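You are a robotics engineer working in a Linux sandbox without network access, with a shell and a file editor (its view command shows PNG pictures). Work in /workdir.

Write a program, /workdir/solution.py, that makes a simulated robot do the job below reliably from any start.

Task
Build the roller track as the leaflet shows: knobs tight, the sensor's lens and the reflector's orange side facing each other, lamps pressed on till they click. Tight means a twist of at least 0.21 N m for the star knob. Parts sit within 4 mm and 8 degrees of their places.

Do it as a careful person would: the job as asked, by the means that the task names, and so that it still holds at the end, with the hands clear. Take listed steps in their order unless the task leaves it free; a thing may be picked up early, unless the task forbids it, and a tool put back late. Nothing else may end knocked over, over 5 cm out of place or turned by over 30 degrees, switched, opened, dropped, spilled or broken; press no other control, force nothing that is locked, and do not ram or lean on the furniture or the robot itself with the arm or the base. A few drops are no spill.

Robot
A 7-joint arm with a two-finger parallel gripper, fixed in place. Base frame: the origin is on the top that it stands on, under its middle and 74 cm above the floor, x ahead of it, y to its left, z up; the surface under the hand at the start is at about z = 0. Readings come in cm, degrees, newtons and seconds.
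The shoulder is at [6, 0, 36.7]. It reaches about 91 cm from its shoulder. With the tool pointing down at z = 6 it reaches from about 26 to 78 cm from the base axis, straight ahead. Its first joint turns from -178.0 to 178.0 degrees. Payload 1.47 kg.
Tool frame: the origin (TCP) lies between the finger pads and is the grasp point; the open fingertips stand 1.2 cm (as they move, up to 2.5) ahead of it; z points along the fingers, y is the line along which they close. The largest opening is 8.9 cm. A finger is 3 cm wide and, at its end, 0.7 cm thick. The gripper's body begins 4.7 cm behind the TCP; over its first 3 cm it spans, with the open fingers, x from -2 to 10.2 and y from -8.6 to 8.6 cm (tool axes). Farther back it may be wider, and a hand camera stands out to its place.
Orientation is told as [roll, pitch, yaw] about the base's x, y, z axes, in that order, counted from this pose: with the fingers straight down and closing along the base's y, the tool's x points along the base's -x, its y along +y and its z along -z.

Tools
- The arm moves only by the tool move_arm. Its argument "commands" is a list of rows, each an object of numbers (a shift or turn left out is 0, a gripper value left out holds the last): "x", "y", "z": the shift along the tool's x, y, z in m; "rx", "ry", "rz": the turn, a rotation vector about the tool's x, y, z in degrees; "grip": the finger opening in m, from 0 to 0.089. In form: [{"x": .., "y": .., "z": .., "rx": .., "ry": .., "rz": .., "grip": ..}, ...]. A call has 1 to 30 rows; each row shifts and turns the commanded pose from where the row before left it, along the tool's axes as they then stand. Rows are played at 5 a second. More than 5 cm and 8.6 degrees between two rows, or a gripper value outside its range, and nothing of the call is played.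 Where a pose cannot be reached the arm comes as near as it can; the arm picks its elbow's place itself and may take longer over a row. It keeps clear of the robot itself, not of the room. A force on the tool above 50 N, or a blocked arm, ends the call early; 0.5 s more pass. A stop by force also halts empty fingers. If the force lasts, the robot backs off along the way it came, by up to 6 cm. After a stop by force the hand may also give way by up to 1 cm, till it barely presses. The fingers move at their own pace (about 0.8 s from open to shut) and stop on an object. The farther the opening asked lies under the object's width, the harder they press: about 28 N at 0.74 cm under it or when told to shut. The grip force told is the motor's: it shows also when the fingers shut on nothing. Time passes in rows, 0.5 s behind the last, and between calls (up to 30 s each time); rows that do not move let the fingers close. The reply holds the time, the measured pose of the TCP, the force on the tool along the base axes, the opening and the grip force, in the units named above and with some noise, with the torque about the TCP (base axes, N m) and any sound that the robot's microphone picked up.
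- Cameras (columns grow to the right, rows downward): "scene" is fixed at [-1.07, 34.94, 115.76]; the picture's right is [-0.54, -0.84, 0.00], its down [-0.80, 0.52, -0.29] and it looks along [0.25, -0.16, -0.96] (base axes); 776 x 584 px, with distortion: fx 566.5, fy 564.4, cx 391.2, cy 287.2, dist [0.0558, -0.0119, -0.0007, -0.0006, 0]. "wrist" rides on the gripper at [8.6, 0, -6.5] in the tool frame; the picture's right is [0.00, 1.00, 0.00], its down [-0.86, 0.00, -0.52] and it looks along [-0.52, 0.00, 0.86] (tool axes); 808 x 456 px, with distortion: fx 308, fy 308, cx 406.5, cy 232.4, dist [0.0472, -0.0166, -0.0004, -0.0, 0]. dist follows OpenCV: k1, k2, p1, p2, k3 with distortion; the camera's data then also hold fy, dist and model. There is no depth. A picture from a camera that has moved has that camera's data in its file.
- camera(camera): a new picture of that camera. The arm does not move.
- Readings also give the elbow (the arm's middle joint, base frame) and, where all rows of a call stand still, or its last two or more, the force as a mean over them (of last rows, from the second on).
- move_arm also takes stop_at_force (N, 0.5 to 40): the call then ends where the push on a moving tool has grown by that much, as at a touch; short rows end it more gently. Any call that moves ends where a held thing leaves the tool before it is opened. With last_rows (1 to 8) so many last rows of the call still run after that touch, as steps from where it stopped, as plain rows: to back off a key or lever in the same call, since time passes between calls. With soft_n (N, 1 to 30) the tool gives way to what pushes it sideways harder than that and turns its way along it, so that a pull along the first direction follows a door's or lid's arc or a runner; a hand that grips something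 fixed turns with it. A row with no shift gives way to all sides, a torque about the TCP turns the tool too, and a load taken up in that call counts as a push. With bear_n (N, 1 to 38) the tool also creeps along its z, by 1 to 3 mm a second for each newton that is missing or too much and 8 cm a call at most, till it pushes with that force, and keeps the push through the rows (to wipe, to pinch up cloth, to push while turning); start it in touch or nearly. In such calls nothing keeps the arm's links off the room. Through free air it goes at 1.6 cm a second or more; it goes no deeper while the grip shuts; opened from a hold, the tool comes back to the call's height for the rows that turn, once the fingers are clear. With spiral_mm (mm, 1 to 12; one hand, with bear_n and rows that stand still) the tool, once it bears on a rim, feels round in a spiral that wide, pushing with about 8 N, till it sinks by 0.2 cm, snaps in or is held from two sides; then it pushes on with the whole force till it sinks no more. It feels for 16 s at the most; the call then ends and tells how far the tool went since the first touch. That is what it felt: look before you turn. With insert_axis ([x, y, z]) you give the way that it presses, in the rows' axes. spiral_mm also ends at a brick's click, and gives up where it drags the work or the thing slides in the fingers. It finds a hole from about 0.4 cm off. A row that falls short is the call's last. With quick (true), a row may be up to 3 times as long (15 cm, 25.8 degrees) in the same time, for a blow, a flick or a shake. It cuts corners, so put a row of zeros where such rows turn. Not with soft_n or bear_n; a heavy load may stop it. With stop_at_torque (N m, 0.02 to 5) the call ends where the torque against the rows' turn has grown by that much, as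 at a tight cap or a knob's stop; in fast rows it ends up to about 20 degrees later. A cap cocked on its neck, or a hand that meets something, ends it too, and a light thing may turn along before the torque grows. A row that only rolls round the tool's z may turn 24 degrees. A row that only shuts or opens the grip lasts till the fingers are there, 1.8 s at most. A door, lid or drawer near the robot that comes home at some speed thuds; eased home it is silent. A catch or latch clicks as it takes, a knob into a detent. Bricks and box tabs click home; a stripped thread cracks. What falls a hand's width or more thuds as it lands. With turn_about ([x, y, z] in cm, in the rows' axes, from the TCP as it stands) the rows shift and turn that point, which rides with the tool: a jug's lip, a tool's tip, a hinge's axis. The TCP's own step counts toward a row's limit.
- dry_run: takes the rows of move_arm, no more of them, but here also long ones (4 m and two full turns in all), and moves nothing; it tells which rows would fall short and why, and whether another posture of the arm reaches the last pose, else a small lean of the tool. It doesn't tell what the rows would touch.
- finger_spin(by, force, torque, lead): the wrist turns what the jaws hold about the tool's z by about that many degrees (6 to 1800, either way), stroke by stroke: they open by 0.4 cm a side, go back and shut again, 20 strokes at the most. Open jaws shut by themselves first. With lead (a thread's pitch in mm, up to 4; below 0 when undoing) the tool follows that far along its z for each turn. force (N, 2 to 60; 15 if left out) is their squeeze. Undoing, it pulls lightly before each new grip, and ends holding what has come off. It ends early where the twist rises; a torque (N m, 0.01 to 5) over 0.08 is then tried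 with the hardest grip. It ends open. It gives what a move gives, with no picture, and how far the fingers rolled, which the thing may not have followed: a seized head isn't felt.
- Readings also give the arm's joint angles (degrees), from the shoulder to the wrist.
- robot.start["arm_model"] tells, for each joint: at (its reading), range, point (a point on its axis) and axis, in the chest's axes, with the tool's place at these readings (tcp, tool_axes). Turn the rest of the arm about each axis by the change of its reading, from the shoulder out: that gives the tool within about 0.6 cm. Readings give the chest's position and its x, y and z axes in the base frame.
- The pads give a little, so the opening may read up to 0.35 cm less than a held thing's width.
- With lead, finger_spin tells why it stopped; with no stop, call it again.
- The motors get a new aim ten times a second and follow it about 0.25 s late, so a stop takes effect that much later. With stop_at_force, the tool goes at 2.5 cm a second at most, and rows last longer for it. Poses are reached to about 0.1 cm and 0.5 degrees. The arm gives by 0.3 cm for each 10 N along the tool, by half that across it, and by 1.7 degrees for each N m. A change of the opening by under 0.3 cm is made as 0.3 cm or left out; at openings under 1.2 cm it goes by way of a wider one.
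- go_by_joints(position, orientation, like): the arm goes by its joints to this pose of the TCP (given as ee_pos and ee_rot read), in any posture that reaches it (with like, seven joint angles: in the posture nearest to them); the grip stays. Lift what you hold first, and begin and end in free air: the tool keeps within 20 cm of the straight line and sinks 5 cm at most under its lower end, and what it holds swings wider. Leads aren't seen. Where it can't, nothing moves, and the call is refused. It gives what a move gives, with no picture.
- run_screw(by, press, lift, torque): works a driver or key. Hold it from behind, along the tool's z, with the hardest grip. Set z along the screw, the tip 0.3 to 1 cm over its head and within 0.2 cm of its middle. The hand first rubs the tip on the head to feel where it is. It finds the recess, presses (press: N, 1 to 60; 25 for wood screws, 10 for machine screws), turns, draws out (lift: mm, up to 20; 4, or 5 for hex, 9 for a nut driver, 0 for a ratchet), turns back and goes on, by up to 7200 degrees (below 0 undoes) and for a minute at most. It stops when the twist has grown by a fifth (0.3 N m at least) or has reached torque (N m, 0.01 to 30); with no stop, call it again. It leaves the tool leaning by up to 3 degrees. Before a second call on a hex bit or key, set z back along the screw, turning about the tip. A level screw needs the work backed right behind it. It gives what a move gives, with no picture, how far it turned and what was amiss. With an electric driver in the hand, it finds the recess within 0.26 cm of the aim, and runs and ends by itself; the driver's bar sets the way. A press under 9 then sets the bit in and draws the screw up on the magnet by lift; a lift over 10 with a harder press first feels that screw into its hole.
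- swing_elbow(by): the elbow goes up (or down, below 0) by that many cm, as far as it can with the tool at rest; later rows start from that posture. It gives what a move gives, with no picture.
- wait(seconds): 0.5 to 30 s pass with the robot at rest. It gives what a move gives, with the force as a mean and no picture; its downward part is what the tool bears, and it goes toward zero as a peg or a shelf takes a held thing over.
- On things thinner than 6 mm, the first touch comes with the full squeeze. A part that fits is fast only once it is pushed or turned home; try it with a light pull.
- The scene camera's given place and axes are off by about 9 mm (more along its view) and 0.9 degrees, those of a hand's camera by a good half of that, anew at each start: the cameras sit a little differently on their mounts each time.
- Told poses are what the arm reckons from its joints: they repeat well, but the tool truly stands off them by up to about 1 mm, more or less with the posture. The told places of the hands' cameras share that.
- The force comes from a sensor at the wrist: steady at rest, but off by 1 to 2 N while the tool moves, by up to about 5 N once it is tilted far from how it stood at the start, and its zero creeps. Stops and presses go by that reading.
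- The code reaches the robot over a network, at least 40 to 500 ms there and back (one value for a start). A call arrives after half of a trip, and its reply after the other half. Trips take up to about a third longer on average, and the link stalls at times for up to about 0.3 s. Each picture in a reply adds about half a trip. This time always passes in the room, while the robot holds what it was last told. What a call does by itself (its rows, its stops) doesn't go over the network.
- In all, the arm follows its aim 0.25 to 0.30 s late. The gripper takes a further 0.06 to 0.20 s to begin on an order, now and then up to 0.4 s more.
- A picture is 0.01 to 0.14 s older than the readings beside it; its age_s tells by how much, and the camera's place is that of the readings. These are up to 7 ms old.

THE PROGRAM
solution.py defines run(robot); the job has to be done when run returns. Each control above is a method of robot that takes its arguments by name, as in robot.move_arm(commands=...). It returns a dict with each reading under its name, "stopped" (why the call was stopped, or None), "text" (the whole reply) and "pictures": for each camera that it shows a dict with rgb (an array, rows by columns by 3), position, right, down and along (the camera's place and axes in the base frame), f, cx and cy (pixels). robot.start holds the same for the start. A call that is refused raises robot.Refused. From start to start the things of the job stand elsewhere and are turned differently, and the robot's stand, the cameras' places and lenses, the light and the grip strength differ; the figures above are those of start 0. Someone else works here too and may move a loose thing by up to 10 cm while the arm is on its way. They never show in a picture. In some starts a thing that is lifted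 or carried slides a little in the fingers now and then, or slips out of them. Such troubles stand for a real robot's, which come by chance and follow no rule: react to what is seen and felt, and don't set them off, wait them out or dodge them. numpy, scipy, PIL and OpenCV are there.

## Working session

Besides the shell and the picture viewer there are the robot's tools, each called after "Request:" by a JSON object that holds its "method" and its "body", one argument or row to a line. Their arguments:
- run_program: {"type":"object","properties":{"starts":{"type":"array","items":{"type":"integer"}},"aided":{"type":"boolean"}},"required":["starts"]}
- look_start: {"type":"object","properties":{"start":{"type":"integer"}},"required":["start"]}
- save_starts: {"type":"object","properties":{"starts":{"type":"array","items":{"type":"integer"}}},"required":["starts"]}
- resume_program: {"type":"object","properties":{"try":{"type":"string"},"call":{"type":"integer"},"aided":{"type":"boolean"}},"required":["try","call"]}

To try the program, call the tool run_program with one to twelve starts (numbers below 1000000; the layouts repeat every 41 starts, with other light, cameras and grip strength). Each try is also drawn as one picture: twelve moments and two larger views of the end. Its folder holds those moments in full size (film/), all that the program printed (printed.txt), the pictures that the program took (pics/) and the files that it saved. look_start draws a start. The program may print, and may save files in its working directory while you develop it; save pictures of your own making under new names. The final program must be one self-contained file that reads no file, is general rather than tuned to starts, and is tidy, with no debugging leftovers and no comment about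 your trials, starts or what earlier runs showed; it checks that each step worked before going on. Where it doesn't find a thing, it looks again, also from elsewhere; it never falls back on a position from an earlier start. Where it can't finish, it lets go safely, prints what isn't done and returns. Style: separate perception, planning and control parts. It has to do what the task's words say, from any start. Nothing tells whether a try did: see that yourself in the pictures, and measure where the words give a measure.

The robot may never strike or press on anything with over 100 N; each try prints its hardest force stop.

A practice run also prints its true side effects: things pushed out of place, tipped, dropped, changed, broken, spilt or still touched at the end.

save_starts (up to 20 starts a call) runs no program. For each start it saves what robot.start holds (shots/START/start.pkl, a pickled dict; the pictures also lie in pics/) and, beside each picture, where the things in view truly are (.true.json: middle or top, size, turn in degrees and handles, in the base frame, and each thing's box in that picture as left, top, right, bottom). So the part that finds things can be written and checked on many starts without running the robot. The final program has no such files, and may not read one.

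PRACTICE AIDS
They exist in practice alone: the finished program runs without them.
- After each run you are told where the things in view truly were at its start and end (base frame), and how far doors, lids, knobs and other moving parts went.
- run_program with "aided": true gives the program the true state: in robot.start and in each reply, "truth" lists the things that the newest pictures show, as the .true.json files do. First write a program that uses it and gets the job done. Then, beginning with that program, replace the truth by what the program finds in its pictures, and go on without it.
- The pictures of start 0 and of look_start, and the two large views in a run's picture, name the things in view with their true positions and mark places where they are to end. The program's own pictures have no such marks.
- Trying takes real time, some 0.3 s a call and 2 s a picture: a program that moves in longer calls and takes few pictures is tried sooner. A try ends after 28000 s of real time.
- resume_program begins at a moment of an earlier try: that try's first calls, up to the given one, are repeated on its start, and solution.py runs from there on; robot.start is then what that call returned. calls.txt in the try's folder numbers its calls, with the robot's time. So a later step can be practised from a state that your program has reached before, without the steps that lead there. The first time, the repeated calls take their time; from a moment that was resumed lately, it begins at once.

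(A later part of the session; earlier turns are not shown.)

```bash
cd /workdir && cat src/c_shapes.py src/h_routes.py
```

```text
# ======================================================================================
# The shapes of the kit, its holders and the hand
# ======================================================================================

BLUE, CYAN, YELLOW, ORANGE, RED, GREEN, WOOD, PAPER, BLACK, WHITE, METAL, PLAIN, BRIGHT, SHINY = range(14)

# The frame's x points to the lamp's side, its y from the end stop to the first roller.
FRAME_TOP = 6.2
ROLLER_SLOTS = 17.85 - 4.6 * np.arange(8)
STOP_SLOT = -18.52
STUDS = [(x, y) for x in (10.0, -10.0) for y in (15.2, -11.8)]
STUD_TOP = 7.3
SOCKET_X, SOCKET_Y = 12.55, -3.95
POST, POST_SEAT = (13.7, 6.0), 11.2
RAIL_PLATE = 0.3
RACK_SLOTS = 4.18 * np.arange(8) - 16.0
RACK_STOP, RACK_FLOOR, RACK_AXLE, RACK_TOP = 16.7, 0.8, 2.4, 3.0
BOARD_TOP = 1.2
PEGS = [(-12.0 + 7.5 * i, 3.0) for i in range(4)]
HOLDERS = [(-11.5, -3.0), (-4.5, -3.0)]
LAMP_HEIGHT = 3.5
KNOB_TORQUE, KNOB_LEAD = 0.3, 1.25
LAMP_PUSHES, DRAG_PUSH = (28, 36), 5
WIDE = 8.9


def socket_shape(x, y, zs, paint):
    walls = []
    for side in (-1, 1):
        walls.append(box((x + side * 0.58, x + side * 1.25), around(y, 1.25), zs, paint))
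        walls.append(box(around(x, 0.58), (y + side * 0.58, y + side * 1.25), zs, paint))
    return union(walls)


def frame_shape():
    pieces = []
    cuts = [-20.45, *around(STOP_SLOT, 0.28)]
    cuts += [edge for slot in ROLLER_SLOTS[::-1] for edge in around(slot, 0.6)] + [20.45]
    whole = around(0, 20.45)
    for side in (-1, 1):
        strip = (7.8 * side, 9.0 * side)
        pieces += [box(strip, cuts[i:i + 2], (5.0, FRAME_TOP), BLUE) for i in range(0, len(cuts), 2)]
        pieces += [box(strip, (cuts[2], 20.45), (3.7, 5.0), BLUE), box(strip, cuts[:2], (3.0, 5.0), BLUE),
                   box(strip, (cuts[2], -17.0), (3.0, 3.7), BLUE), box(strip, (-20.45, -17.0), (2.5, 3.0), BLUE),
                   box((9.0 * side, 11.3 * side), whole, (4.2, FRAME_TOP), BLUE),
                   box((9.0 * side, 9.8 * side), whole, (0.3, 4.2), BLUE),
                   box((9.0 * side, 12.0 * side), whole, (0.0, 0.3), BLUE),
                   socket_shape(SOCKET_X * side, SOCKET_Y, (3.7, FRAME_TOP), BLUE)]
    pieces += [box((-9.0, 9.0), around(y, 0.97), (0.0, 2.15), METAL) for y in (-15.0, 0.0, 15.0)]
    pieces += [rod(0.3, (FRAME_TOP, STUD_TOP), METAL, stud) for stud in STUDS]
    pieces += [box((11.3, 15.6), around(POST[1], 2.0), (5.2, FRAME_TOP), BLUE),
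               rod(0.75, (FRAME_TOP, 10.2), BLACK, POST), rod(1.86, (10.2, POST_SEAT), BLACK, POST),
               rod(0.9, (POST_SEAT, POST_SEAT + 0.65), BLACK, POST)]
    return union(pieces)


def rack_shape():
    cuts = [-18.0] + [edge for slot in RACK_SLOTS for edge in around(slot, 0.55)] + [RACK_STOP - 0.4]
    pieces = [box((-18.0, 18.1), (-9.45, 9.45), (0, RACK_FLOOR), WOOD)]
    for side in (-1, 1):
        wall = (7.65 * side, 9.45 * side)
        pieces += [box(cuts[i:i + 2], wall, (2.1, RACK_TOP), WOOD) for i in range(0, len(cuts), 2)]
        pieces += [box((cuts[0], cuts[-1]), wall, (RACK_FLOOR, 2.1), WOOD),
                   box((15.3, cuts[-1]), (4.9 * side, 7.65 * side), (RACK_FLOOR, RACK_TOP), WOOD),
                   box((17.1, 18.1), (4.9 * side, 9.45 * side), (RACK_FLOOR, RACK_TOP), WOOD)]
    return union(pieces)


def board_shape():
    pieces = [box((-15.0, 15.0), (-5.5, 5.5), (0, BOARD_TOP), WOOD)]
    pieces += [rod(0.27, (BOARD_TOP, 2.1), WOOD, peg) for peg in PEGS]
    pieces += [socket_shape(x, y, (BOARD_TOP, 2.8), WOOD) for x, y in HOLDERS]
    return union(pieces)


def roller_shape(paint):
    return union([rod(1.25, (-7.15, 7.15), paint), rod(0.3, (-8.8, 8.8), METAL),
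                  rod(1.22, (7.15, 7.3), BLACK), rod(1.22, (-7.3, -7.15), BLACK)])


def stop_shape():
    stripes = (-3.5, -2.45, -1.05, 1.05, 2.45, 3.5)
    return union([box((-0.2, 0.2), (-8.8, 8.8), stripes[i:i + 2], WHITE if i % 2 else RED) for i in range(5)])


def rail_shape():
    """The origin lies on the underside, midway between the holes; the wall is on the +x side."""
    holes = [rod(0.5, (-0.01, RAIL_PLATE + 0.01), PLAIN, (0, y)) for y in (-13.5, 13.5)]
    return union([box((-1.25, 1.95), (-18.7, 18.7), (0, RAIL_PLATE), YELLOW),
                  box((1.95, 2.25), (-18.7, 18.7), (0, 2.37), YELLOW), *holes])


def hand_tip(opening):
    """How far the fingertips stand ahead of the TCP."""
    return np.sqrt(5.5 ** 2 - (opening / 2 - 0.9) ** 2) - 3.0


def finger_shapes(opening, grow=0.0):
    """Each finger is a stair of blocks: half width, reach out from the pad's face, and distance behind the tip."""
    tip = hand_tip(opening)
    stair = ((1.55, 0, 0.65, 0, 4.0), (0.95, 0.65, 1.2, 0.8, 4.0), (1.4, 0.2, 1.65, 3.3, 7.0), (1.1, 1.65, 2.3, 4.3, 8.5),
             (1.1, 2.3, 3.0, 4.95, 8.5), (1.1, 3.0, 4.8, 5.6, 8.5))
    return union([box(around(0, half + grow), (side * (opening / 2 + near - grow), side * (opening / 2 + far + grow)),
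                      (tip - end, tip - start + grow), BLACK) for half, near, far, start, end in stair for side in (-1, 1)])


PALM = union([box((-2.0, 2.8), (-5.2, 5.2), (-7.7, -4.7), BLACK), box((-3.75, 3.75), (-5.2, 5.2), (-16.0, -7.7), WHITE),
              box((-5.8, -3.3), (-2.5, 2.5), (-12.0, -8.0), BLACK), box((7.2, 10.9), (-1.4, 1.4), (-10.0, -6.3), BLACK),
              box((3.75, 9.0), (-1.4, 1.4), (-16.0, -9.0), BLACK), box((-1.5, 1.5), (-6.5, -3.8), (-18.0, -15.0), BLACK),
              rod(4.0, (-25.0, -16.0), WHITE)])
FRAME, RACK, BOARD = frame_shape(), rack_shape(), board_shape()
MAST = (-11.0, 17.0)
PEDESTAL = union([box((-15.0, 13.9), (-13.1, 21.3), (6.7, 10.1), BLACK), rod(13.0, (0.0, 6.7), BLACK),
                  rod(4.0, (10.1, 120.0), BLACK, MAST)])
LEAFLET = (box((0.0, 0.3), (-21.0, 21.0), (0.0, 30.2), PAPER).at(pose((0, 0, 0.3), spin(1, 30)))
           + box((0.5, 17.0), (-21.0, 21.0), (0.0, 0.4), BLACK))
BENCH = np.array([42.0, 60.0])
WALL = box((41.5, 60.0), (-150.0, 150.0), (0.0, 200.0), PLAIN)


class Kind:
    """A kind of part: its shape, the ways it can rest, and the paints by which it is spotted.

    A round part turns into itself about its own z, a two-ended one looks the same upside down; alike
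    holds all such turns. A long part has a bar (half width, half length, heights of its middle) by which
    it is spotted, and lies along y in its rests. A mark is the paint that tells its front.
    """

    def __init__(self, name, count, shape, cues, rests, round_=False, two_ended=False, bar=None, mark=None):
        self.name, self.count, self.shape, self.cues = name, count, shape, cues
        self.round, self.bar, self.mark = round_, bar, mark
        low, high = shape.bounds
        self.middle, self.size = (low.min(0) + high.max(0)) / 2, high.max(0) - low.min(0)
        self.points, self.normals, self.paints = shape.skin(0.9 if bar else 0.55)
        core = np.r_[self.points, self.points - 0.6 * self.normals, self.points - 1.2 * self.normals]
        depths = -shape.distance(core)
        self.core, self.depths = core[depths > -0.02], depths[depths > -0.02]
        self.rests = [self.resting(rotation) for rotation in rests]
        spins = [turned(2, turn) for turn in range(0, 360, (4 if bar else 10) if round_ else 180 if two_ended else 360)]
        self.alike = np.array(spins + [turn @ turned(0, 180) for turn in spins if two_ended])

    def resting(self, rotation):
        """The pose with these axes whose middle lies over the origin and whose foot is on the ground."""
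        middle = rotation @ self.middle
        return pose((-middle[0], -middle[1], -self.foot(pose(rotation=rotation))), rotation)

    def foot(self, place):
        return self.shape.at(place).bounds[0][:, 2].min()


def head_on_stem(*head):
    return union([box(around(0, 0.48), around(0, 0.48), (0, 4.85), METAL), *head])


def lamp_shape(paint, top):
    return union([rod(1.86, (0, 0.8), BLACK), rod(1.84, (0.8, LAMP_HEIGHT), paint), top])


UPRIGHT, LYING, UPSIDE_DOWN = np.eye(3), spin(0, 90), spin(0, 180)
ON_A_SIDE = [LYING @ spin(2, turn) for turn in (0, 90, 180, 270)]

STEEL_ROLLER = Kind('steel roller', 6, roller_shape(METAL), [SHINY], [LYING], True, True, (1.25, 7.3, (1.25, 2.4, 4.5, 7.0)))
BRAKE_ROLLER = Kind('brake roller', 2, roller_shape(ORANGE), [ORANGE], [LYING], True, True, (1.25, 7.2, (1.25, 2.4, 4.5, 7.0)))
END_STOP = Kind('end stop', 1, stop_shape(), [RED], [UPRIGHT, spin(1, 90)], False, True, (0.6, 8.8, (0.4, 4.3, 7.0)))
RAIL = Kind('guide rail', 2, rail_shape(), [YELLOW], [UPRIGHT, spin(1, 90), spin(1, 212)], bar=(1.7, 18.7, (0.8, 4.0, 7.5)))
KNOB = Kind('star knob', 4, rod(0.81, (0, 2.58), BLACK) + rod(1.48, (2.58, 3.87), BLACK), [BLACK],
            [UPRIGHT, LYING, UPSIDE_DOWN], True)
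SENSOR = Kind('sensor', 1, head_on_stem(box(around(0, 1.06), around(0, 0.98), (4.85, 8.0), CYAN),
                                        rod(0.6, (1.06, 1.2), RED).at(pose((0, 0, 6.4), spin(1, 90)))),
              [CYAN], [UPRIGHT, *ON_A_SIDE, UPSIDE_DOWN], mark=RED)
REFLECTOR = Kind('reflector', 1, head_on_stem(box(around(0, 0.57), around(0, 1.58), (4.85, 8.0), WHITE),
                                              box((0.57, 0.61), around(0, 1.4), (5.02, 7.82), ORANGE)),
                 [BRIGHT, ORANGE], [UPRIGHT, *ON_A_SIDE, UPSIDE_DOWN], mark=ORANGE)
GREEN_LAMP = Kind('green lamp', 1, lamp_shape(GREEN, rod(0.9, (LAMP_HEIGHT, LAMP_HEIGHT + 0.6), BLACK)), [GREEN],
                  [UPRIGHT, LYING, UPSIDE_DOWN], True)
RED_LAMP = Kind('red lamp', 1, lamp_shape(RED, rod(1.86, (LAMP_HEIGHT, LAMP_HEIGHT + 0.15), BLACK)), [RED],
                [UPRIGHT, LYING, UPSIDE_DOWN], True)
KINDS = [RAIL, BRAKE_ROLLER, END_STOP, STEEL_ROLLER, GREEN_LAMP, SENSOR, RED_LAMP, REFLECTOR, KNOB]


class Step:
    """A step of the leaflet: where a part goes in the frame's axes, and how it is fixed there.

    The part first meets the frame entry cm above its place; the hand may lean by so many degrees.
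    """

    def __init__(self, name, kind, position, rotation, entry, lean, fixing='laid'):
        self.name, self.kind, self.place = name, kind, pose(position, rotation)
        self.entry, self.lean, self.fixing = entry, lean, fixing


def leaflet_steps():
    steps = [Step(f'roller {i + 1}', STEEL_ROLLER if i < 6 else BRAKE_ROLLER, (0, y, 5.3), spin(1, 90), 1.2, 42)
             for i, y in enumerate(ROLLER_SLOTS)]
    steps.append(Step('end stop', END_STOP, (0, STOP_SLOT, 6.5), spin(2, 90), 3.2, 42))
    steps += [Step(f'{side} guide rail', RAIL, (x, 1.7, FRAME_TOP), spin(2, turn), 1.1, 42)
              for side, x, turn in (('far', 10, 180), ('near', -10, 0))]
    steps += [Step(f'star knob {i + 1}', KNOB, (x, y, FRAME_TOP + RAIL_PLATE), UPRIGHT, 0.8, 1, 'screwed')
              for i, (x, y) in enumerate(STUDS)]
    return steps + [Step('reflector', REFLECTOR, (SOCKET_X, SOCKET_Y, 4.2), spin(2, 180), 2.0, 42),
                    Step('sensor', SENSOR, (-SOCKET_X, SOCKET_Y, 4.2), UPRIGHT, 2.0, 42),
                    Step('green lamp', GREEN_LAMP, (*POST, POST_SEAT), UPRIGHT, 0.65, 1, 'clicked'),
                    Step('red lamp', RED_LAMP, (*POST, POST_SEAT + LAMP_HEIGHT + 0.1), UPRIGHT, 0.6, 1, 'clicked')]


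STEPS = leaflet_steps()
TRACK = union([step.kind.shape.at(step.place) for step in STEPS])


# ======================================================================================
# Planning: free room, and routes through it
# ======================================================================================

PALM_SKIN = PALM.skin(1.6)[0]
NO_POINTS = np.zeros((0, 3))
OPEN_HEIGHT = 34.0


@functools.lru_cache(maxsize=None)
def finger_skin(opening, spacing):
    fingers = finger_shapes(opening)
    pads = np.abs(fingers.centre[:, 2] - hand_tip(opening)) < 3
    return np.r_[fingers[pads].skin(spacing)[0], fingers[~pads].skin(2 * spacing)[0]]


def along(path, shift=0.8):
    """All poses on the straight ways from each pose of a path to the next."""
    return path[:1] + [step for before, after in zip(path, path[1:]) for step in between(before, after, shift)]


class Room:
    """The free room between the table and the obstacles on it."""

    def __init__(self, obstacles):
        self.obstacles = obstacles

    def gaps(self, points, limit=2.0):
        return np.minimum(self.obstacles.distance(points, limit), points[..., 2] + 0.25)

    def swept(self, poses, points, limit=2.0):
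        """For each pose, the least gap left by points that ride on it."""
        poses = np.array(poses)
        return self.gaps(poses[:, None, :3, 3] + points @ np.swapaxes(poses[:, :3, :3], 1, 2), limit).min(1)

    def hand_gap(self, poses, opening):
        """The least gap of the fingers; the palm has to keep farther off."""
        gap = self.swept(poses, finger_skin(round(opening, 1), 0.5), 1.0).min()
        return gap if gap < 0 else min(gap, self.swept(poses[::2] + poses[-1:], PALM_SKIN).min() - 0.7)

    def limb_gaps(self, joints):
        elbow, wrist = limbs(joints)[:2]
        balls = [wrist + share * (elbow - wrist) for share in np.linspace(0, 1, 6)] + [carried(joints, -25 * Z[None])[:, 0]]
        return self.gaps(np.stack(balls, 1), 12.0).min(1) - 6.5

    def leeway(self, joints, opening, load):
        """For each posture: the least gap to the things about, and to the arm itself."""
        own = np.minimum(trunk_gap(joints), trunk_gap(joints, load, 1.0) if len(load) else np.inf)
        points = carried(joints, np.r_[finger_skin(round(opening, 1), 1.2), PALM_SKIN[::3], load])
        return np.minimum(self.gaps(points, 3.0).min(1), self.limb_gaps(joints)), own

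    def way_into_the_open(self, tool, opening, load):
        """Poses that lead the hand up and out to where it has room on all sides, pointing down; none if it is shut in."""
        out, points = unit(tool[:3, 3] * (1, 1, 0)), np.r_[finger_skin(round(opening, 1), 1.2), PALM_SKIN, load]
        free = pose(45 * out + OPEN_HEIGHT * Z, aligning(tool[:3, 2], -Z) @ tool[:3, :3])
        least = min(self.swept([tool], points)[0] - 0.2, 1.0)
        ways = ([shifted(tool, by + max(24 - tool[2, 3], 2) * Z), free] for by in (0, -6 * out, 6 * out, -12 * out))
        return next((way for way in ways if self.swept(along([tool] + way), points).min() > least), [])

    def route(self, start, goal, opening, load=NO_POINTS, shunned=()):
        """Postures that lead from start to goal on straight joint lines, as low as is safe; None if none are found."""
        ends = np.array([start, goal])
        end_gaps, end_own = self.leeway(ends, opening, load)

        def free(joints):
            """Near its ends a route may be tighter than elsewhere. A laden arm keeps off singular postures."""
            gaps, own = self.leeway(joints, opening, load)
            away = length(limbs(joints)[2][:, None] - limbs(ends)[2])
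            turned_away = np.abs(joints[:, None] - ends).max(2)
            good = ((gaps >= np.minimum(2.5, (end_gaps - 0.4 + 0.15 * away).min(1)))
                    & (own >= np.minimum(3.5, (end_own - 0.4 + 0.02 * turned_away).min(1))))
            fine = possible(joints) & (nimbleness(joints) > 0.1 if len(load) else True)
            for other in shunned:
                fine &= np.abs(joints - other).max(1) > 15
            return good & (fine | (turned_away.min(1) < 15))

        def passable(a, b):
            line = np.linspace(a, b, int(np.abs(a - b).max() / 2) + 2)
            return free(line[::-5]).all() and free(line).all()

        if passable(start, goal):
            return [goal]
        above = waypoints(start, goal)
        route = shortest_route(np.r_[ends, above[possible(above) & free(above)]], passable)
        detour = None if route else grown_route(start, goal, passable, np.random.default_rng(len(shunned)))
        return shortest_route(np.array([start, goal] + detour[1:-1]), passable) if detour else route


def shortest_route(nodes, passable):
    """The cheapest chain of postures from the first of some to the second, or None."""
    lengths, checked = leg_lengths(nodes), functools.lru_cache(None)(lambda i, j: passable(nodes[i], nodes[j]))
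    while True:
        before, path = dijkstra(lengths, indices=0, return_predecessors=True)[1], [1]
        while path[0] > 0:
            path.insert(0, before[path[0]])
        if path[0] < 0:
            return None
        blocked = next((leg for leg in zip(path, path[1:]) if not checked(*sorted(leg))), None)
        if blocked is None:
            return list(nodes[path[1:]])
        lengths[blocked] = lengths[blocked[::-1]] = np.inf


def grown_route(start, goal, passable, chance):
    """A chain of postures found by growing a tree from each end toward random postures, or None."""
    trees = ([[start]], [[goal]])
    for i in range(3000):
        side = i % 2
        aim = start + chance.random(7) * (goal - start) + chance.normal(0, 20 + i / 80, 7)
        chain = min(trees[side], key=lambda chain: length(chain[-1] - aim))
        new = chain[-1] + unit(aim - chain[-1]) * chance.uniform(10, 50)
        tcp = limbs(new)[2]
        if possible(new) and tcp[2] < 60 and tcp[0] > -25 and passable(chain[-1], new):
            trees[side].append(chain + [new])
            other = min(trees[1 - side], key=lambda chain: length(chain[-1] - new))
            if passable(new, other[-1]):
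                return (chain + [new] + other[::-1])[::-1 if side else 1]
    return None


def leg_lengths(nodes):
    """The cost of going from each posture to each other: the tool's way, the joints' turn and a stop."""
    tcp, middle = limbs(nodes)[2], limbs((nodes[:, None] + nodes) / 2)[2]
    way = length(middle - tcp)
    return way + way.T + np.abs(nodes[:, None] - nodes).max(2) / 8 + 6


def waypoints(start, goal):
    """Postures above the ends of a route, drawn in or let out, and between them."""
    found = []
    for joints, height, pull in itertools.product((start, goal), (14, 20, 27, 36), (0, 0.6)):
        tool = tool_at(joints)
        out = tool[:3, 3] * (1, 1, 0)
        near = posture(shifted(tool, Z * max(3, height - tool[2, 3]) + pull * (44 * unit(out) - out)), joints)[0]
        found.append(joints if near is None else near)
    found = np.array(found)
    return np.r_[found, (found[:8] + found[8:]) / 2]


def hops(start, goal, bend):
    """Splits a joint line so that no hop bends off the straight way by more than bend cm, or twice as many degrees."""
    first, middle, last = (tool_at(joints) for joints in (start, (start + goal) / 2, goal))
    far, turn = apart(middle, nudged(first, difference(first, last) / 2))
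    if far < bend and turn < 2 * bend and np.abs(goal - start).max() < 150:
        return [goal]
    return hops(start, (start + goal) / 2, bend) + hops((start + goal) / 2, goal, bend)


def survey_postures(frame, turn=0):
    """Postures from which the hand's camera sees the whole bench; toward the mast the hand stays back and looks round."""
    found = []
    for azimuth, far in zip((100, 80, 60, 42, 22, 8, -10, -28, -45, -62, -80, -100), itertools.cycle((False, True))):
        yaw = heading(frame[:3, 0]) + azimuth + turn
        tools = (pose(spin(2, yaw - back) @ X * (56 if far else 40) + 38 * Z, pointing(yaw, 28 if far else 16))
                 for back in range(0, 70, 5))
        found += itertools.islice((joints for joints, effort in map(posture, tools) if effort < 1.3), 1)
    return found


def calibration_postures(frame):
    """Postures over the frame that differ by a roll of the last joint alone."""
    spot = apply(frame, (4, 0, 25))
    joints = posture(pose(spot, pointing(heading(spot - SHOULDER))))[0]
    return [np.r_[joints[:6], roll] for roll in (-135, -45, 45, 135)]


def viewing_postures(spot, seat, room, start, turn=0):
    """Postures from which the hand's camera sees a spot from above and from all sides that it can."""
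    outward, found = heading(spot - SHOULDER) + turn, []
    sides = [[(outward + side + more, tilt) for more, tilt in ((0, 0), (-25, 0), (25, 0), (0, 12))] for side in (-80, 0, 80)]
    above = [(outward + more, tilt) for tilt in (31, 18) for more in (0, -50, 50)]
    behind = [(outward + more, tilt) for tilt in (58, 48) for more in (0, -30, 30)]
    for choices in [above, *sides, behind]:
        for distance, (yaw, tilt) in itertools.product((25, 32, 40), choices):
            axes = pointing(yaw, tilt)
            tool = pose(spot - axes @ (seat[:3, 3] + seat[:3, 2] * distance), axes)
            if room.swept([tool], np.r_[finger_skin(WIDE, 1.2), PALM_SKIN], 4.0)[0] > 3.5:
                joints, effort = posture(tool, found[-1] if found else start)
                if effort < 7 and joints[3] < 160 and room.limb_gaps(joints[None])[0] > 3:
                    found.append(joints)
                    break
    return found
```

```bash
cd /workdir && cat src/g_kinematics.py && cat dev.py v/t6.py v/plan.py v/all.sh v/lg.sh; nproc; free -g
```

```text
# ======================================================================================
# Planning: the arm's postures
# ======================================================================================

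SHOULDER = np.array([6.0, 0.0, 36.7])
UPPER_ARM, FOREARM, HAND = np.array([[5.25, 0, 29.3], [-7.75, 0, 34.25], [-7.6, 0, 24.68]])
JOINT_RANGE = np.array([[-175, 175], [-116, 118], [-175, 175], [-3, 175], [-175, 175], [-95, 178], [-175, 175]])
FLANGE = np.diag([-1.0, -1.0, 1.0])
DOWN = np.diag([-1.0, 1.0, -1.0])
HAND_BALLS = np.array([[0, 0, 0, 3], [0, -3.5, -7, 3.5], [0, 3.5, -7, 3.5], [0, 0, -13, 5], [0, 0, -19, 4],
                       [0, 0, -25, 4], [9, 0, -8.3, 2.6]])


def limbs(joints):
    """Elbow, wrist, TCP, and the axes of the forearm and of the tool, for joint angles."""
    q = np.moveaxis(joints, -1, 0)
    upper = spin(2, q[0]) @ spin(1, q[1]) @ spin(2, q[2])
    fore = upper @ spin(1, q[3])
    hand = fore @ spin(2, q[4]) @ spin(1, q[5])
    elbow = SHOULDER + upper @ UPPER_ARM
    wrist = elbow + fore @ FOREARM
    return elbow, wrist, wrist + hand @ HAND, fore, hand @ spin(2, q[6]) @ FLANGE


def tool_at(joints):
    _, _, tcp, _, axes = limbs(joints)
    return pose(tcp, axes)


def postures(tool):
    """All joint angles that reach a pose, in steps of the last joint."""
    last = np.arange(-174.0, 175.0, 2.0)
    hand = tool[:3, :3] @ FLANGE @ spin(2, -last)
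    span = tool[:3, 3] - hand @ HAND - SHOULDER
    line = unit(span)
    upper_length, fore_length = length(UPPER_ARM), length(FOREARM)
    cosine = ((span ** 2).sum(1) - upper_length ** 2 - fore_length ** 2) / (2 * upper_length * fore_length)
    bend = np.degrees(np.arccos(np.clip(cosine, -1, 1)) + np.arctan2(*UPPER_ARM[::2]) - np.arctan2(*FOREARM[::2]))
    flat = UPPER_ARM + spin(1, bend) @ FOREARM
    lean = np.degrees(np.arctan2(flat[:, 0], flat[:, 2]))
    along = (line * hand[:, :, 1]).sum(1)
    across = hand[:, :, 1] - along[:, None] * line
    share = -along / (np.tan(np.radians(bend - lean)) * length(across) + 1e-9)
    valid = (np.abs(cosine) < 0.985) & (np.abs(share) <= 1)
    last, hand, line, bend, lean, across, share = (a[valid] for a in (last, hand, line, bend, lean, unit(across), share))
    found = []
    for side in (1, -1):
        out = share[:, None] * across + side * np.sqrt(1 - share ** 2)[:, None] * np.cross(line, across)
        upper = np.stack([out, np.cross(line, out), line], 2) @ spin(1, -lean)
        wrist = np.swapaxes(upper @ spin(1, bend), 1, 2) @ hand
        for flip in (1, -1):
            angles = np.degrees([np.arctan2(flip * upper[:, 1, 2], flip * upper[:, 0, 2]),
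                                 flip * np.arccos(np.clip(upper[:, 2, 2], -1, 1)),
                                 np.arctan2(flip * upper[:, 2, 1], -flip * upper[:, 2, 0]),
                                 np.arctan2(-wrist[:, 0, 1], wrist[:, 1, 1]),
                                 np.arctan2(-wrist[:, 2, 0], wrist[:, 2, 2])])
            found.append(np.c_[angles[:3].T, bend, angles[3:].T, last])
    found = np.concatenate(found)
    return found[joint_room(found).min(1) > 3]


def to_segment(points, a, b):
    along = np.clip(((points - a) * (b - a)).sum(-1) / ((b - a) ** 2).sum(-1), 0, 1)
    return length(points - a - along[..., None] * (b - a))


def carried(joints, points):
    """Where points given in the tool's axes are, in each posture."""
    _, _, tcp, _, axes = limbs(joints)
    return tcp[..., None, :] + points @ np.swapaxes(axes, -1, -2)


def trunk_gap(joints, points=HAND_BALLS[:, :3], radii=HAND_BALLS[:, 3]):
    """How far balls that ride on the tool stay from the arm's column, shoulder and upper arm."""
    ends = (SHOULDER * (1, 1, 0), SHOULDER + 7.5 * spin(2, joints[..., 0])[..., None, :, 1], limbs(joints)[0][..., None, :])
    centres = carried(joints, points)
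    return np.min([(to_segment(centres, SHOULDER, end) - radii).min(-1) for end in ends], 0) - 5.4


def joint_room(joints):
    return np.minimum(joints - JOINT_RANGE[:, 0], JOINT_RANGE[:, 1] - joints)


def possible(joints):
    elbow, wrist = limbs(joints)[:2]
    from_mast = to_segment(np.array(MAST), elbow[..., :2], wrist[..., :2])
    return (joint_room(joints).min(-1) > 2.5) & (trunk_gap(joints) > 1.8) & (from_mast > 14.5)


def offsets(a, b):
    """The small steps from TCPs and axes a to those of b; a radian counts as 20 cm."""
    turn = b[1] @ np.swapaxes(a[1], -1, -2)
    return np.concatenate([b[0] - a[0], 10 * (turn[..., (2, 0, 1), (1, 2, 0)] - turn[..., (1, 2, 0), (2, 0, 1)])], -1)


def slopes_at(joints):
    """How the tool moves for a degree of each joint."""
    here, beside = (limbs(joints[..., None, :] + step)[2::2] for step in (0.0, 0.1 * np.eye(7)))
    return np.swapaxes(offsets(here, beside), -1, -2) * 10


def nimbleness(joints):
    """How freely postures let the tool move in every way: about 0.3 as a rule, 0 where the arm is singular."""
    return np.degrees(np.linalg.svd(slopes_at(joints), compute_uv=False)[..., -1]) / 20


def strain(joints):
    """How awkward postures are: elbow aside or behind, limbs twisted, joints near their limits, hand near the trunk."""
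    elbow, wrist = limbs(joints)[:2]
    line = unit(wrist - SHOULDER)
    aside = unit(np.cross(Z, line))
    swing = np.degrees(np.arctan2(((elbow - SHOULDER) * aside).sum(-1),
                                  ((elbow - SHOULDER) * np.cross(line, aside)).sum(-1)))
    return ((swing / 25) ** 2 + (np.clip(25 - joint_room(joints), 0, None) ** 2).sum(-1) / 200
            + (joints[..., 2] / 90) ** 2 + (joints[..., 4] / 110) ** 2 + np.clip(-elbow[..., 0] / 8, 0, None) ** 2
            + np.clip(2.5 - trunk_gap(joints) / 2.5, 0, None) ** 2 + np.clip(np.abs(joints[..., 2]) / 6 - 18, 0, None) ** 2)


def posture(tool, near=None):
    """The easiest posture for a pose (close to near, if given) and its strain; None if there is none."""
    options = postures(tool)
    options = options[possible(options)]
    if not len(options):
        return None, np.inf
    effort = strain(options)
    best = np.argmin(effort + (0 if near is None else ((options - near) ** 2).sum(1) / 60 ** 2))
    return options[best], effort[best]


def easy_postures(tool, near=None):
    """A few unlike postures for a pose with their strains, the easiest first; a wrist twisted unlike near's counts."""
    options = postures(tool)
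    options = options[possible(options)]
    efforts, found = strain(options) + (0 if near is None else ((options[:, 4] - near[4]) / 43) ** 2), []
    while len(options) and len(found) < 3:
        found.append((options[efforts.argmin()], efforts.min()))
        unlike = np.abs(options - found[-1][0]).max(1) > 35
        options, efforts = options[unlike], efforts[unlike]
    return found


def slide(joints, path):
    """The postures that the arm passes when rows lead it along poses; None if it would fall short."""
    passed = [joints]
    for before, after in zip([tool_at(joints)] + path, path):
        for tool in between(before, after, 1.5, 5.0):
            for _ in range(4):
                slopes, miss = slopes_at(joints), offsets(limbs(joints)[2::2], (tool[:3, 3], tool[:3, :3]))
                joints = joints + slopes.T @ np.linalg.solve(slopes @ slopes.T + 1e-4 * np.eye(6), miss)
                if length(miss) < 0.2:
                    break
            else:
                return None
            passed.append(joints)
    passed = np.array(passed)
    return passed if possible(passed[1:]).all() else None


def pointing(yaw, tilt=0.0, roll=0.0):
    """Tool axes with the camera on the side of yaw; tilt swings the fingers toward that side."""
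    return spin(2, yaw + 180) @ spin(1, tilt) @ spin(0, roll) @ DOWN
"""dev helpers: from dev import * gives all of src"""
import glob as _g, pickle, json, sys, os, time
for _f in sorted(_g.glob('/workdir/src/*.py')):
    exec(compile(open(_f).read(),_f,'exec'),globals())
from mont import mont
np.set_printoptions(precision=2,suppress=True,linewidth=170)
def loadpic(f):
    c=json.load(open(f.replace('.png','.json')));c['rgb']=cv2.imread(f)[:,:,::-1];return c
def draw(view,solids,im=None,s=1,gain=1.6,blockers=None,col=(0,255,0),sp=2.0):
    if im is None:
        im=cv2.convertScaleAbs(np.ascontiguousarray(view.rgb[:,:,::-1]),alpha=gain); im=cv2.resize(im,None,fx=s,fy=s,interpolation=cv2.INTER_CUBIC)
    for so in solids:
        c=Contour(so,view,blockers,sp)
        for u in c.pixels:
            x,y=int(round((u[0]+.5)*s-.5)),int(round((u[1]+.5)*s-.5))
            im[max(y,0):y+1+(s>1),max(x,0):x+1+(s>1)]=col
    return im
def cropat(view,im,P,s,r):
    u=view.project(np.array(P,float))*s;M=np.array([[1,0,r-round(u[0])],[0,1,r-round(u[1])]],float)
    return cv2.warpAffine(im,M,(2*r,2*r))
def loadsurvey(f):
    s=pickle.load(open(f,'rb'));cam=Camera();views=[]
    for v in s['views']:
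        p=dict(v['pic']);p['rgb']=cv2.imdecode(np.frombuffer(p['rgb'],np.uint8),1)
        w=View(p,cam,opening=v['opening']);w.tool=w.told@inverse(s['seat']);w.tag=v['tag'];views.append(w)
    cam.balance([w.rgb for w in views]);return cam,views
def ortho(views,F,z=0,xr=(-50,50),yr=(-75,75),res=.2):
    xs=np.arange(xr[1],xr[0],-res);ys=np.arange(yr[1],yr[0],-res)
    P=apply(F,np.stack(np.meshgrid(xs,ys,[z],indexing='ij'),-1)[:,:,0]);acc=np.zeros(P.shape);best=np.full(P.shape[:2],1e9)
    for v in views:
        u=v.project(P);d=np.linalg.norm(P-v.eye,axis=-1);ok=v.shows(u)&((u[...,1]<290)|(abs(u[...,0]-404)<110));d[~ok]=1e9
        m=d<best;acc[m]=sample(v.image(),u)[m];best=np.minimum(best,d)
    return np.ascontiguousarray(np.clip(acc[:,:,::-1]*140,0,255).astype(np.uint8))
NS=(1,3,4,5,6,8,9,12,19,22,26,28)
def survey(n):
    d=pickle.load(open(f'/workdir/data/s{n}.pkl','rb'));cam=Camera();cam.mount,cam.grey,cam.calibrated=d['mount'],d['grey'],True;views=[]
    for w in d['views']:
        v=View(dict(rgb=cv2.imdecode(np.frombuffer(w['rgb'],np.uint8),1),right=X,down=Y,along=Z,position=X,f=w['focal'][0],fy=w['focal'][1],cx=w['middle'][0],cy=w['middle'][1],dist=w['bend']),cam,w['tool'],w['opening'])
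        v.told,v.slack=w['told'],w['slack'];v.update();views.append(v)
    return d['frame'],views
def truths(n):
    out={}
    for f in _g.glob(f'/workdir/shots/{n}/pics/*.true.json'):
        for t in json.load(open(f))['things']: out[(t['name'],tuple(t['centre']))]=t
    return list(out.values())
KN={k.name:k for k in KINDS}
def loadstate(run,call=None,tag='*'):
    fs=sorted(_g.glob(f'/workdir/runs/{run}/state/*_{tag}.pkl'));f=[x for x in fs if call is None or int(os.path.basename(x)[:4])<=call][-1]
    d=pickle.load(open(f,'rb'));sc=None
    if 'frame' in d:
        sc=Scene(d['frame']);sc.furniture=Solid(*d['furniture']);sc.backdrop=Solid(*d['backdrop']);sc.rack=d['rack']
        for a,P,s,st in d['parts']:
            p=Part(KN[a],P,s);p.step=None if st is None else STEPS[st];p.front_known=True;sc.parts.append(p)
        d['held']=None if d['held'] is None else sc.parts[d['held']];d['grip']=d['grip'] and Grip(*d['grip'])
    return d,sc
def loadviews(run,c0,c1):
    """views taken at calls c0..c1"""
    fs=sorted(_g.glob(f'/workdir/runs/{run}/state/*_look.pkl'));out=[];cam=Camera();cam.calibrated=True
    last=pickle.load(open(fs[-1],'rb'));cam.mount=last['mount'];cam.grey=last['grey']
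    for i,f in enumerate(fs):
        if c0<=int(os.path.basename(f)[:4])<=c1:
            d=pickle.load(open(f,'rb'));v=View(loadpic(sorted(_g.glob(f'/workdir/runs/{run}/pics/*_wrist.png'),key=lambda n:int(os.path.basename(n).split('_')[0]))[i+2]),cam,d['view']['tool'],d['view']['opening']);v.told=d['view']['told'];v.update();v.call=d['call'];v.truth=d['truth'];out.append(v)
    return out
def savescene(sc,n):
    pickle.dump(dict(frame=sc.frame,furniture=sc.furniture.fields(),backdrop=sc.backdrop.fields(),rack=sc.rack,held=None,grip=None,parts=[(p.kind.name,p.pose,p.score,p.step and STEPS.index(p.step)) for p in sc.parts]),open(f'/workdir/v/scene{n}.pkl','wb'))
def loadscene(n):
    d=pickle.load(open(f'/workdir/v/scene{n}.pkl','rb'));sc=Scene(d['frame']);sc.furniture=Solid(*d['furniture']);sc.backdrop=Solid(*d['backdrop']);sc.rack=d['rack']
    for a,P,s,st in d['parts']:
        p=Part(KN[a],P,s);p.step=None if st is None else STEPS[st];p.front_known=True;sc.parts.append(p)
    return sc
PAL={BLUE:(200,80,20),CYAN:(220,170,40),YELLOW:(20,190,230),ORANGE:(20,120,240),RED:(30,30,210),GREEN:(50,160,40),WOOD:(100,160,210),PAPER:(230,240,245),BLACK:(50,50,50),WHITE:(250,250,250),METAL:(170,170,170),PLAIN:(120,120,120)}
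def render(solid,eye,at,size=(500,400),f=700):
    eye,at=np.array(eye,float),np.array(at,float);z=unit(at-eye);x=unit(np.cross(z,Z+1e-3*X));y=np.cross(z,x)
    u,v=np.meshgrid(np.arange(size[0])-size[0]/2,np.arange(size[1])-size[1]/2);rays=unit(u[...,None]*x+v[...,None]*y+f*z).reshape(-1,3)
    im=np.zeros((len(rays),3))
    for i in range(0,len(rays),20000):
        d,p,n=solid.cast(eye,rays[i:i+20000]);c=np.array([PAL[k] for k in solid.paint])[p]*(.65+.35*(n@unit(np.array([.3,.5,.8]))))[:,None];c[p<0]=(200,205,200);im[i:i+20000]=c
    return im.reshape(size[1],size[0],3).astype(np.uint8)
from dev import *
def go(run,c0,c1,kind,spot,drop=True):
    d,sc=loadstate(run,c1,'look');vs=loadviews(run,c0,c1)
    old=[p for p in sc.parts if p.kind is kind and p.step is None and length(p.middle()-apply(sc.frame,spot))<2]
    for p in old:p.verified=True
    t=time.time();ok=sc.find_anew(old or [Part(kind,pose(apply(sc.frame,spot)+20*Z),0)],vs,apply(sc.frame,spot))
    p=sc.parts[-1];print(run,len(vs),ok,p.kind.name,p.middle(),p.pose[:3,2],round(p.score,2),p.front_known,round(time.time()-t),[q.step.name for q in sc.displaced(vs)])
    st=next(s for s in STEPS if s.kind is kind)
    t=time.time();m=Planner(sc).put_aside(p)
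    import plan;print('   ',m and plan.show(m,time.time()-t) if 0 else m and (m.grip.cost,m.pick.cost,m.drop.cost,m.grip.width))
sys.path.insert(0,'/workdir/v')
go('033_start19',372,386,KNOB,(5,13.2,2))
go('033_start21',615,629,GREEN_LAMP,(10.7,3,2))
go('033_start23',671,684,REFLECTOR,(-5.9,-32.35,1.6))
go('033_start16',279,293,END_STOP,(0,-8.75,2))
from dev import *
def lean(T): return int(round(angle_between(T[:3,2],-Z)))
def cost(m): return m.grip.cost+m.pick.cost+m.drop.cost
def show(m,t):
    if not isinstance(m,Move): return f'SHOVE({m.part.kind.name[:4]} top={m.on_top} c{m.pick.cost:.1f} {(m.place-m.part.pose)[:2,3].round()} {t:.0f}s)'
    return f"{m.part.kind.name[:4]}{'>'+m.step.name[-1] if m.step else '_park'}[{lean(m.pick.tool)},{lean(m.drop.tool)} c{cost(m):.0f}{' side' if len(m.pick.loaded)>2 else ''}{' flip' if abs(m.pick.loaded_joints[4]-m.drop.loaded_joints[4])>110 else ''}{'' if t<6 else ' %.0fs'%t}]"
import signal
def _to(*a): raise TimeoutError
signal.signal(signal.SIGALRM,_to)
if __name__=='__main__':
  for n in sys.argv[1:]:
    sc=loadscene(n);pl=Planner(sc);t0=time.time();out=[];q=np.array([92.6,-41.9,-60.5,118.0,-35.7,86.4,-137.9]);moves=0
    def do(m,t):
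        global q,moves
        s=show(m,time.time()-t);moves+=1
        if not isinstance(m,Move): out.append(s);m.part.pose=m.place;m.part.clear=False;return
        if Room(sc.obstacles()).route(q,m.pick.empty_joints,m.pick.opening) is None: s+='!NOROUTE1'
        if Room(sc.obstacles(m.part)).route(m.pick.loaded_joints,m.drop.loaded_joints,m.grip.width,apply(inverse(m.grip.tool),m.part.kind.points[::3])) is None: s+='!NOROUTE2';savescene(sc,f'{n}_nr');print(n,m.step and STEPS.index(m.step),m.pick.loaded_joints.round(),m.drop.loaded_joints.round(),m.pick.tool[:3,3],m.drop.tool[:3,3]);pickle.dump((m.pick.loaded_joints,m.drop.loaded_joints,m.grip.width,apply(inverse(m.grip.tool),m.part.kind.points[::3]),sc.obstacles(m.part).fields()),open(f'v/nr{n}.pkl','wb'))
        if os.environ.get('V'): print('   ',s,m.part.middle(),m.drop.place[:3,3],m.drop.place[:3,2],m.grip.width)
        q=m.drop.empty_joints;m.part.pose=m.drop.place;m.part.step=m.step;m.part.clear=True
        if (not m.step and m.part.kind is not KNOB) or cost(m)>(8 if m.step else 14) or '!' in s or 's]' in s: out.append(s)
    stop=False
    for st in STEPS:
        if stop: break
        for k in range(7):
            t=time.time();signal.alarm(120)
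            try: m=pl.clearing_move(st) or pl.next_move(st)
            except TimeoutError: m=None;stop=True
            signal.alarm(0)
            if not m: savescene(sc,f'{n}_{STEPS.index(st)}');out.append(f'**NONE {st.name} {STEPS.index(st)} {time.time()-t:.0f}s');break
            if k==1 and st.kind is not KNOB: savescene(sc,f'{n}_{STEPS.index(st)}')
            signal.alarm(20)
            try: do(m,t)
            except TimeoutError: out.append('SLOWROUTE '+show(m,0));stop=True;break
            signal.alarm(0)
            if sc.fitted(st): break
        else: out.append(f'**LOOP {st.name}')
    print(n,' '.join(out),f'{moves} moves {time.time()-t0:.0f}s',flush=True)
cd /workdir; S=$1; shift; L=${@:-$(seq 0 29)}; A=""; B=""; i=0; for n in $L; do if [ $((i%2)) = 0 ]; then A="$A $n"; else B="$B $n"; fi; i=$((i+1)); done
./py $S $A > v/o1 2>&1 & ./py $S $B > v/o2 2>&1; wait; cat v/o1 v/o2
# usage: lg.sh run_start [from-pattern] ; compact log
f=/workdir/runs/$1/log.txt
awk -v p="${2:-start}" '$0~p{f=1} f' $f | grep -v "held score\|  frame \|stop_at_force': 7" | sed 's/stopped in row/row/; s/the force on the tool changed by as much as was asked; the commanded[a-z ]*//' | cut -c1-${W:-200}
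2
               total        used        free      shared  buff/cache   available
Mem:               3           0           3           0           0           3
Swap:              0           0           0
```

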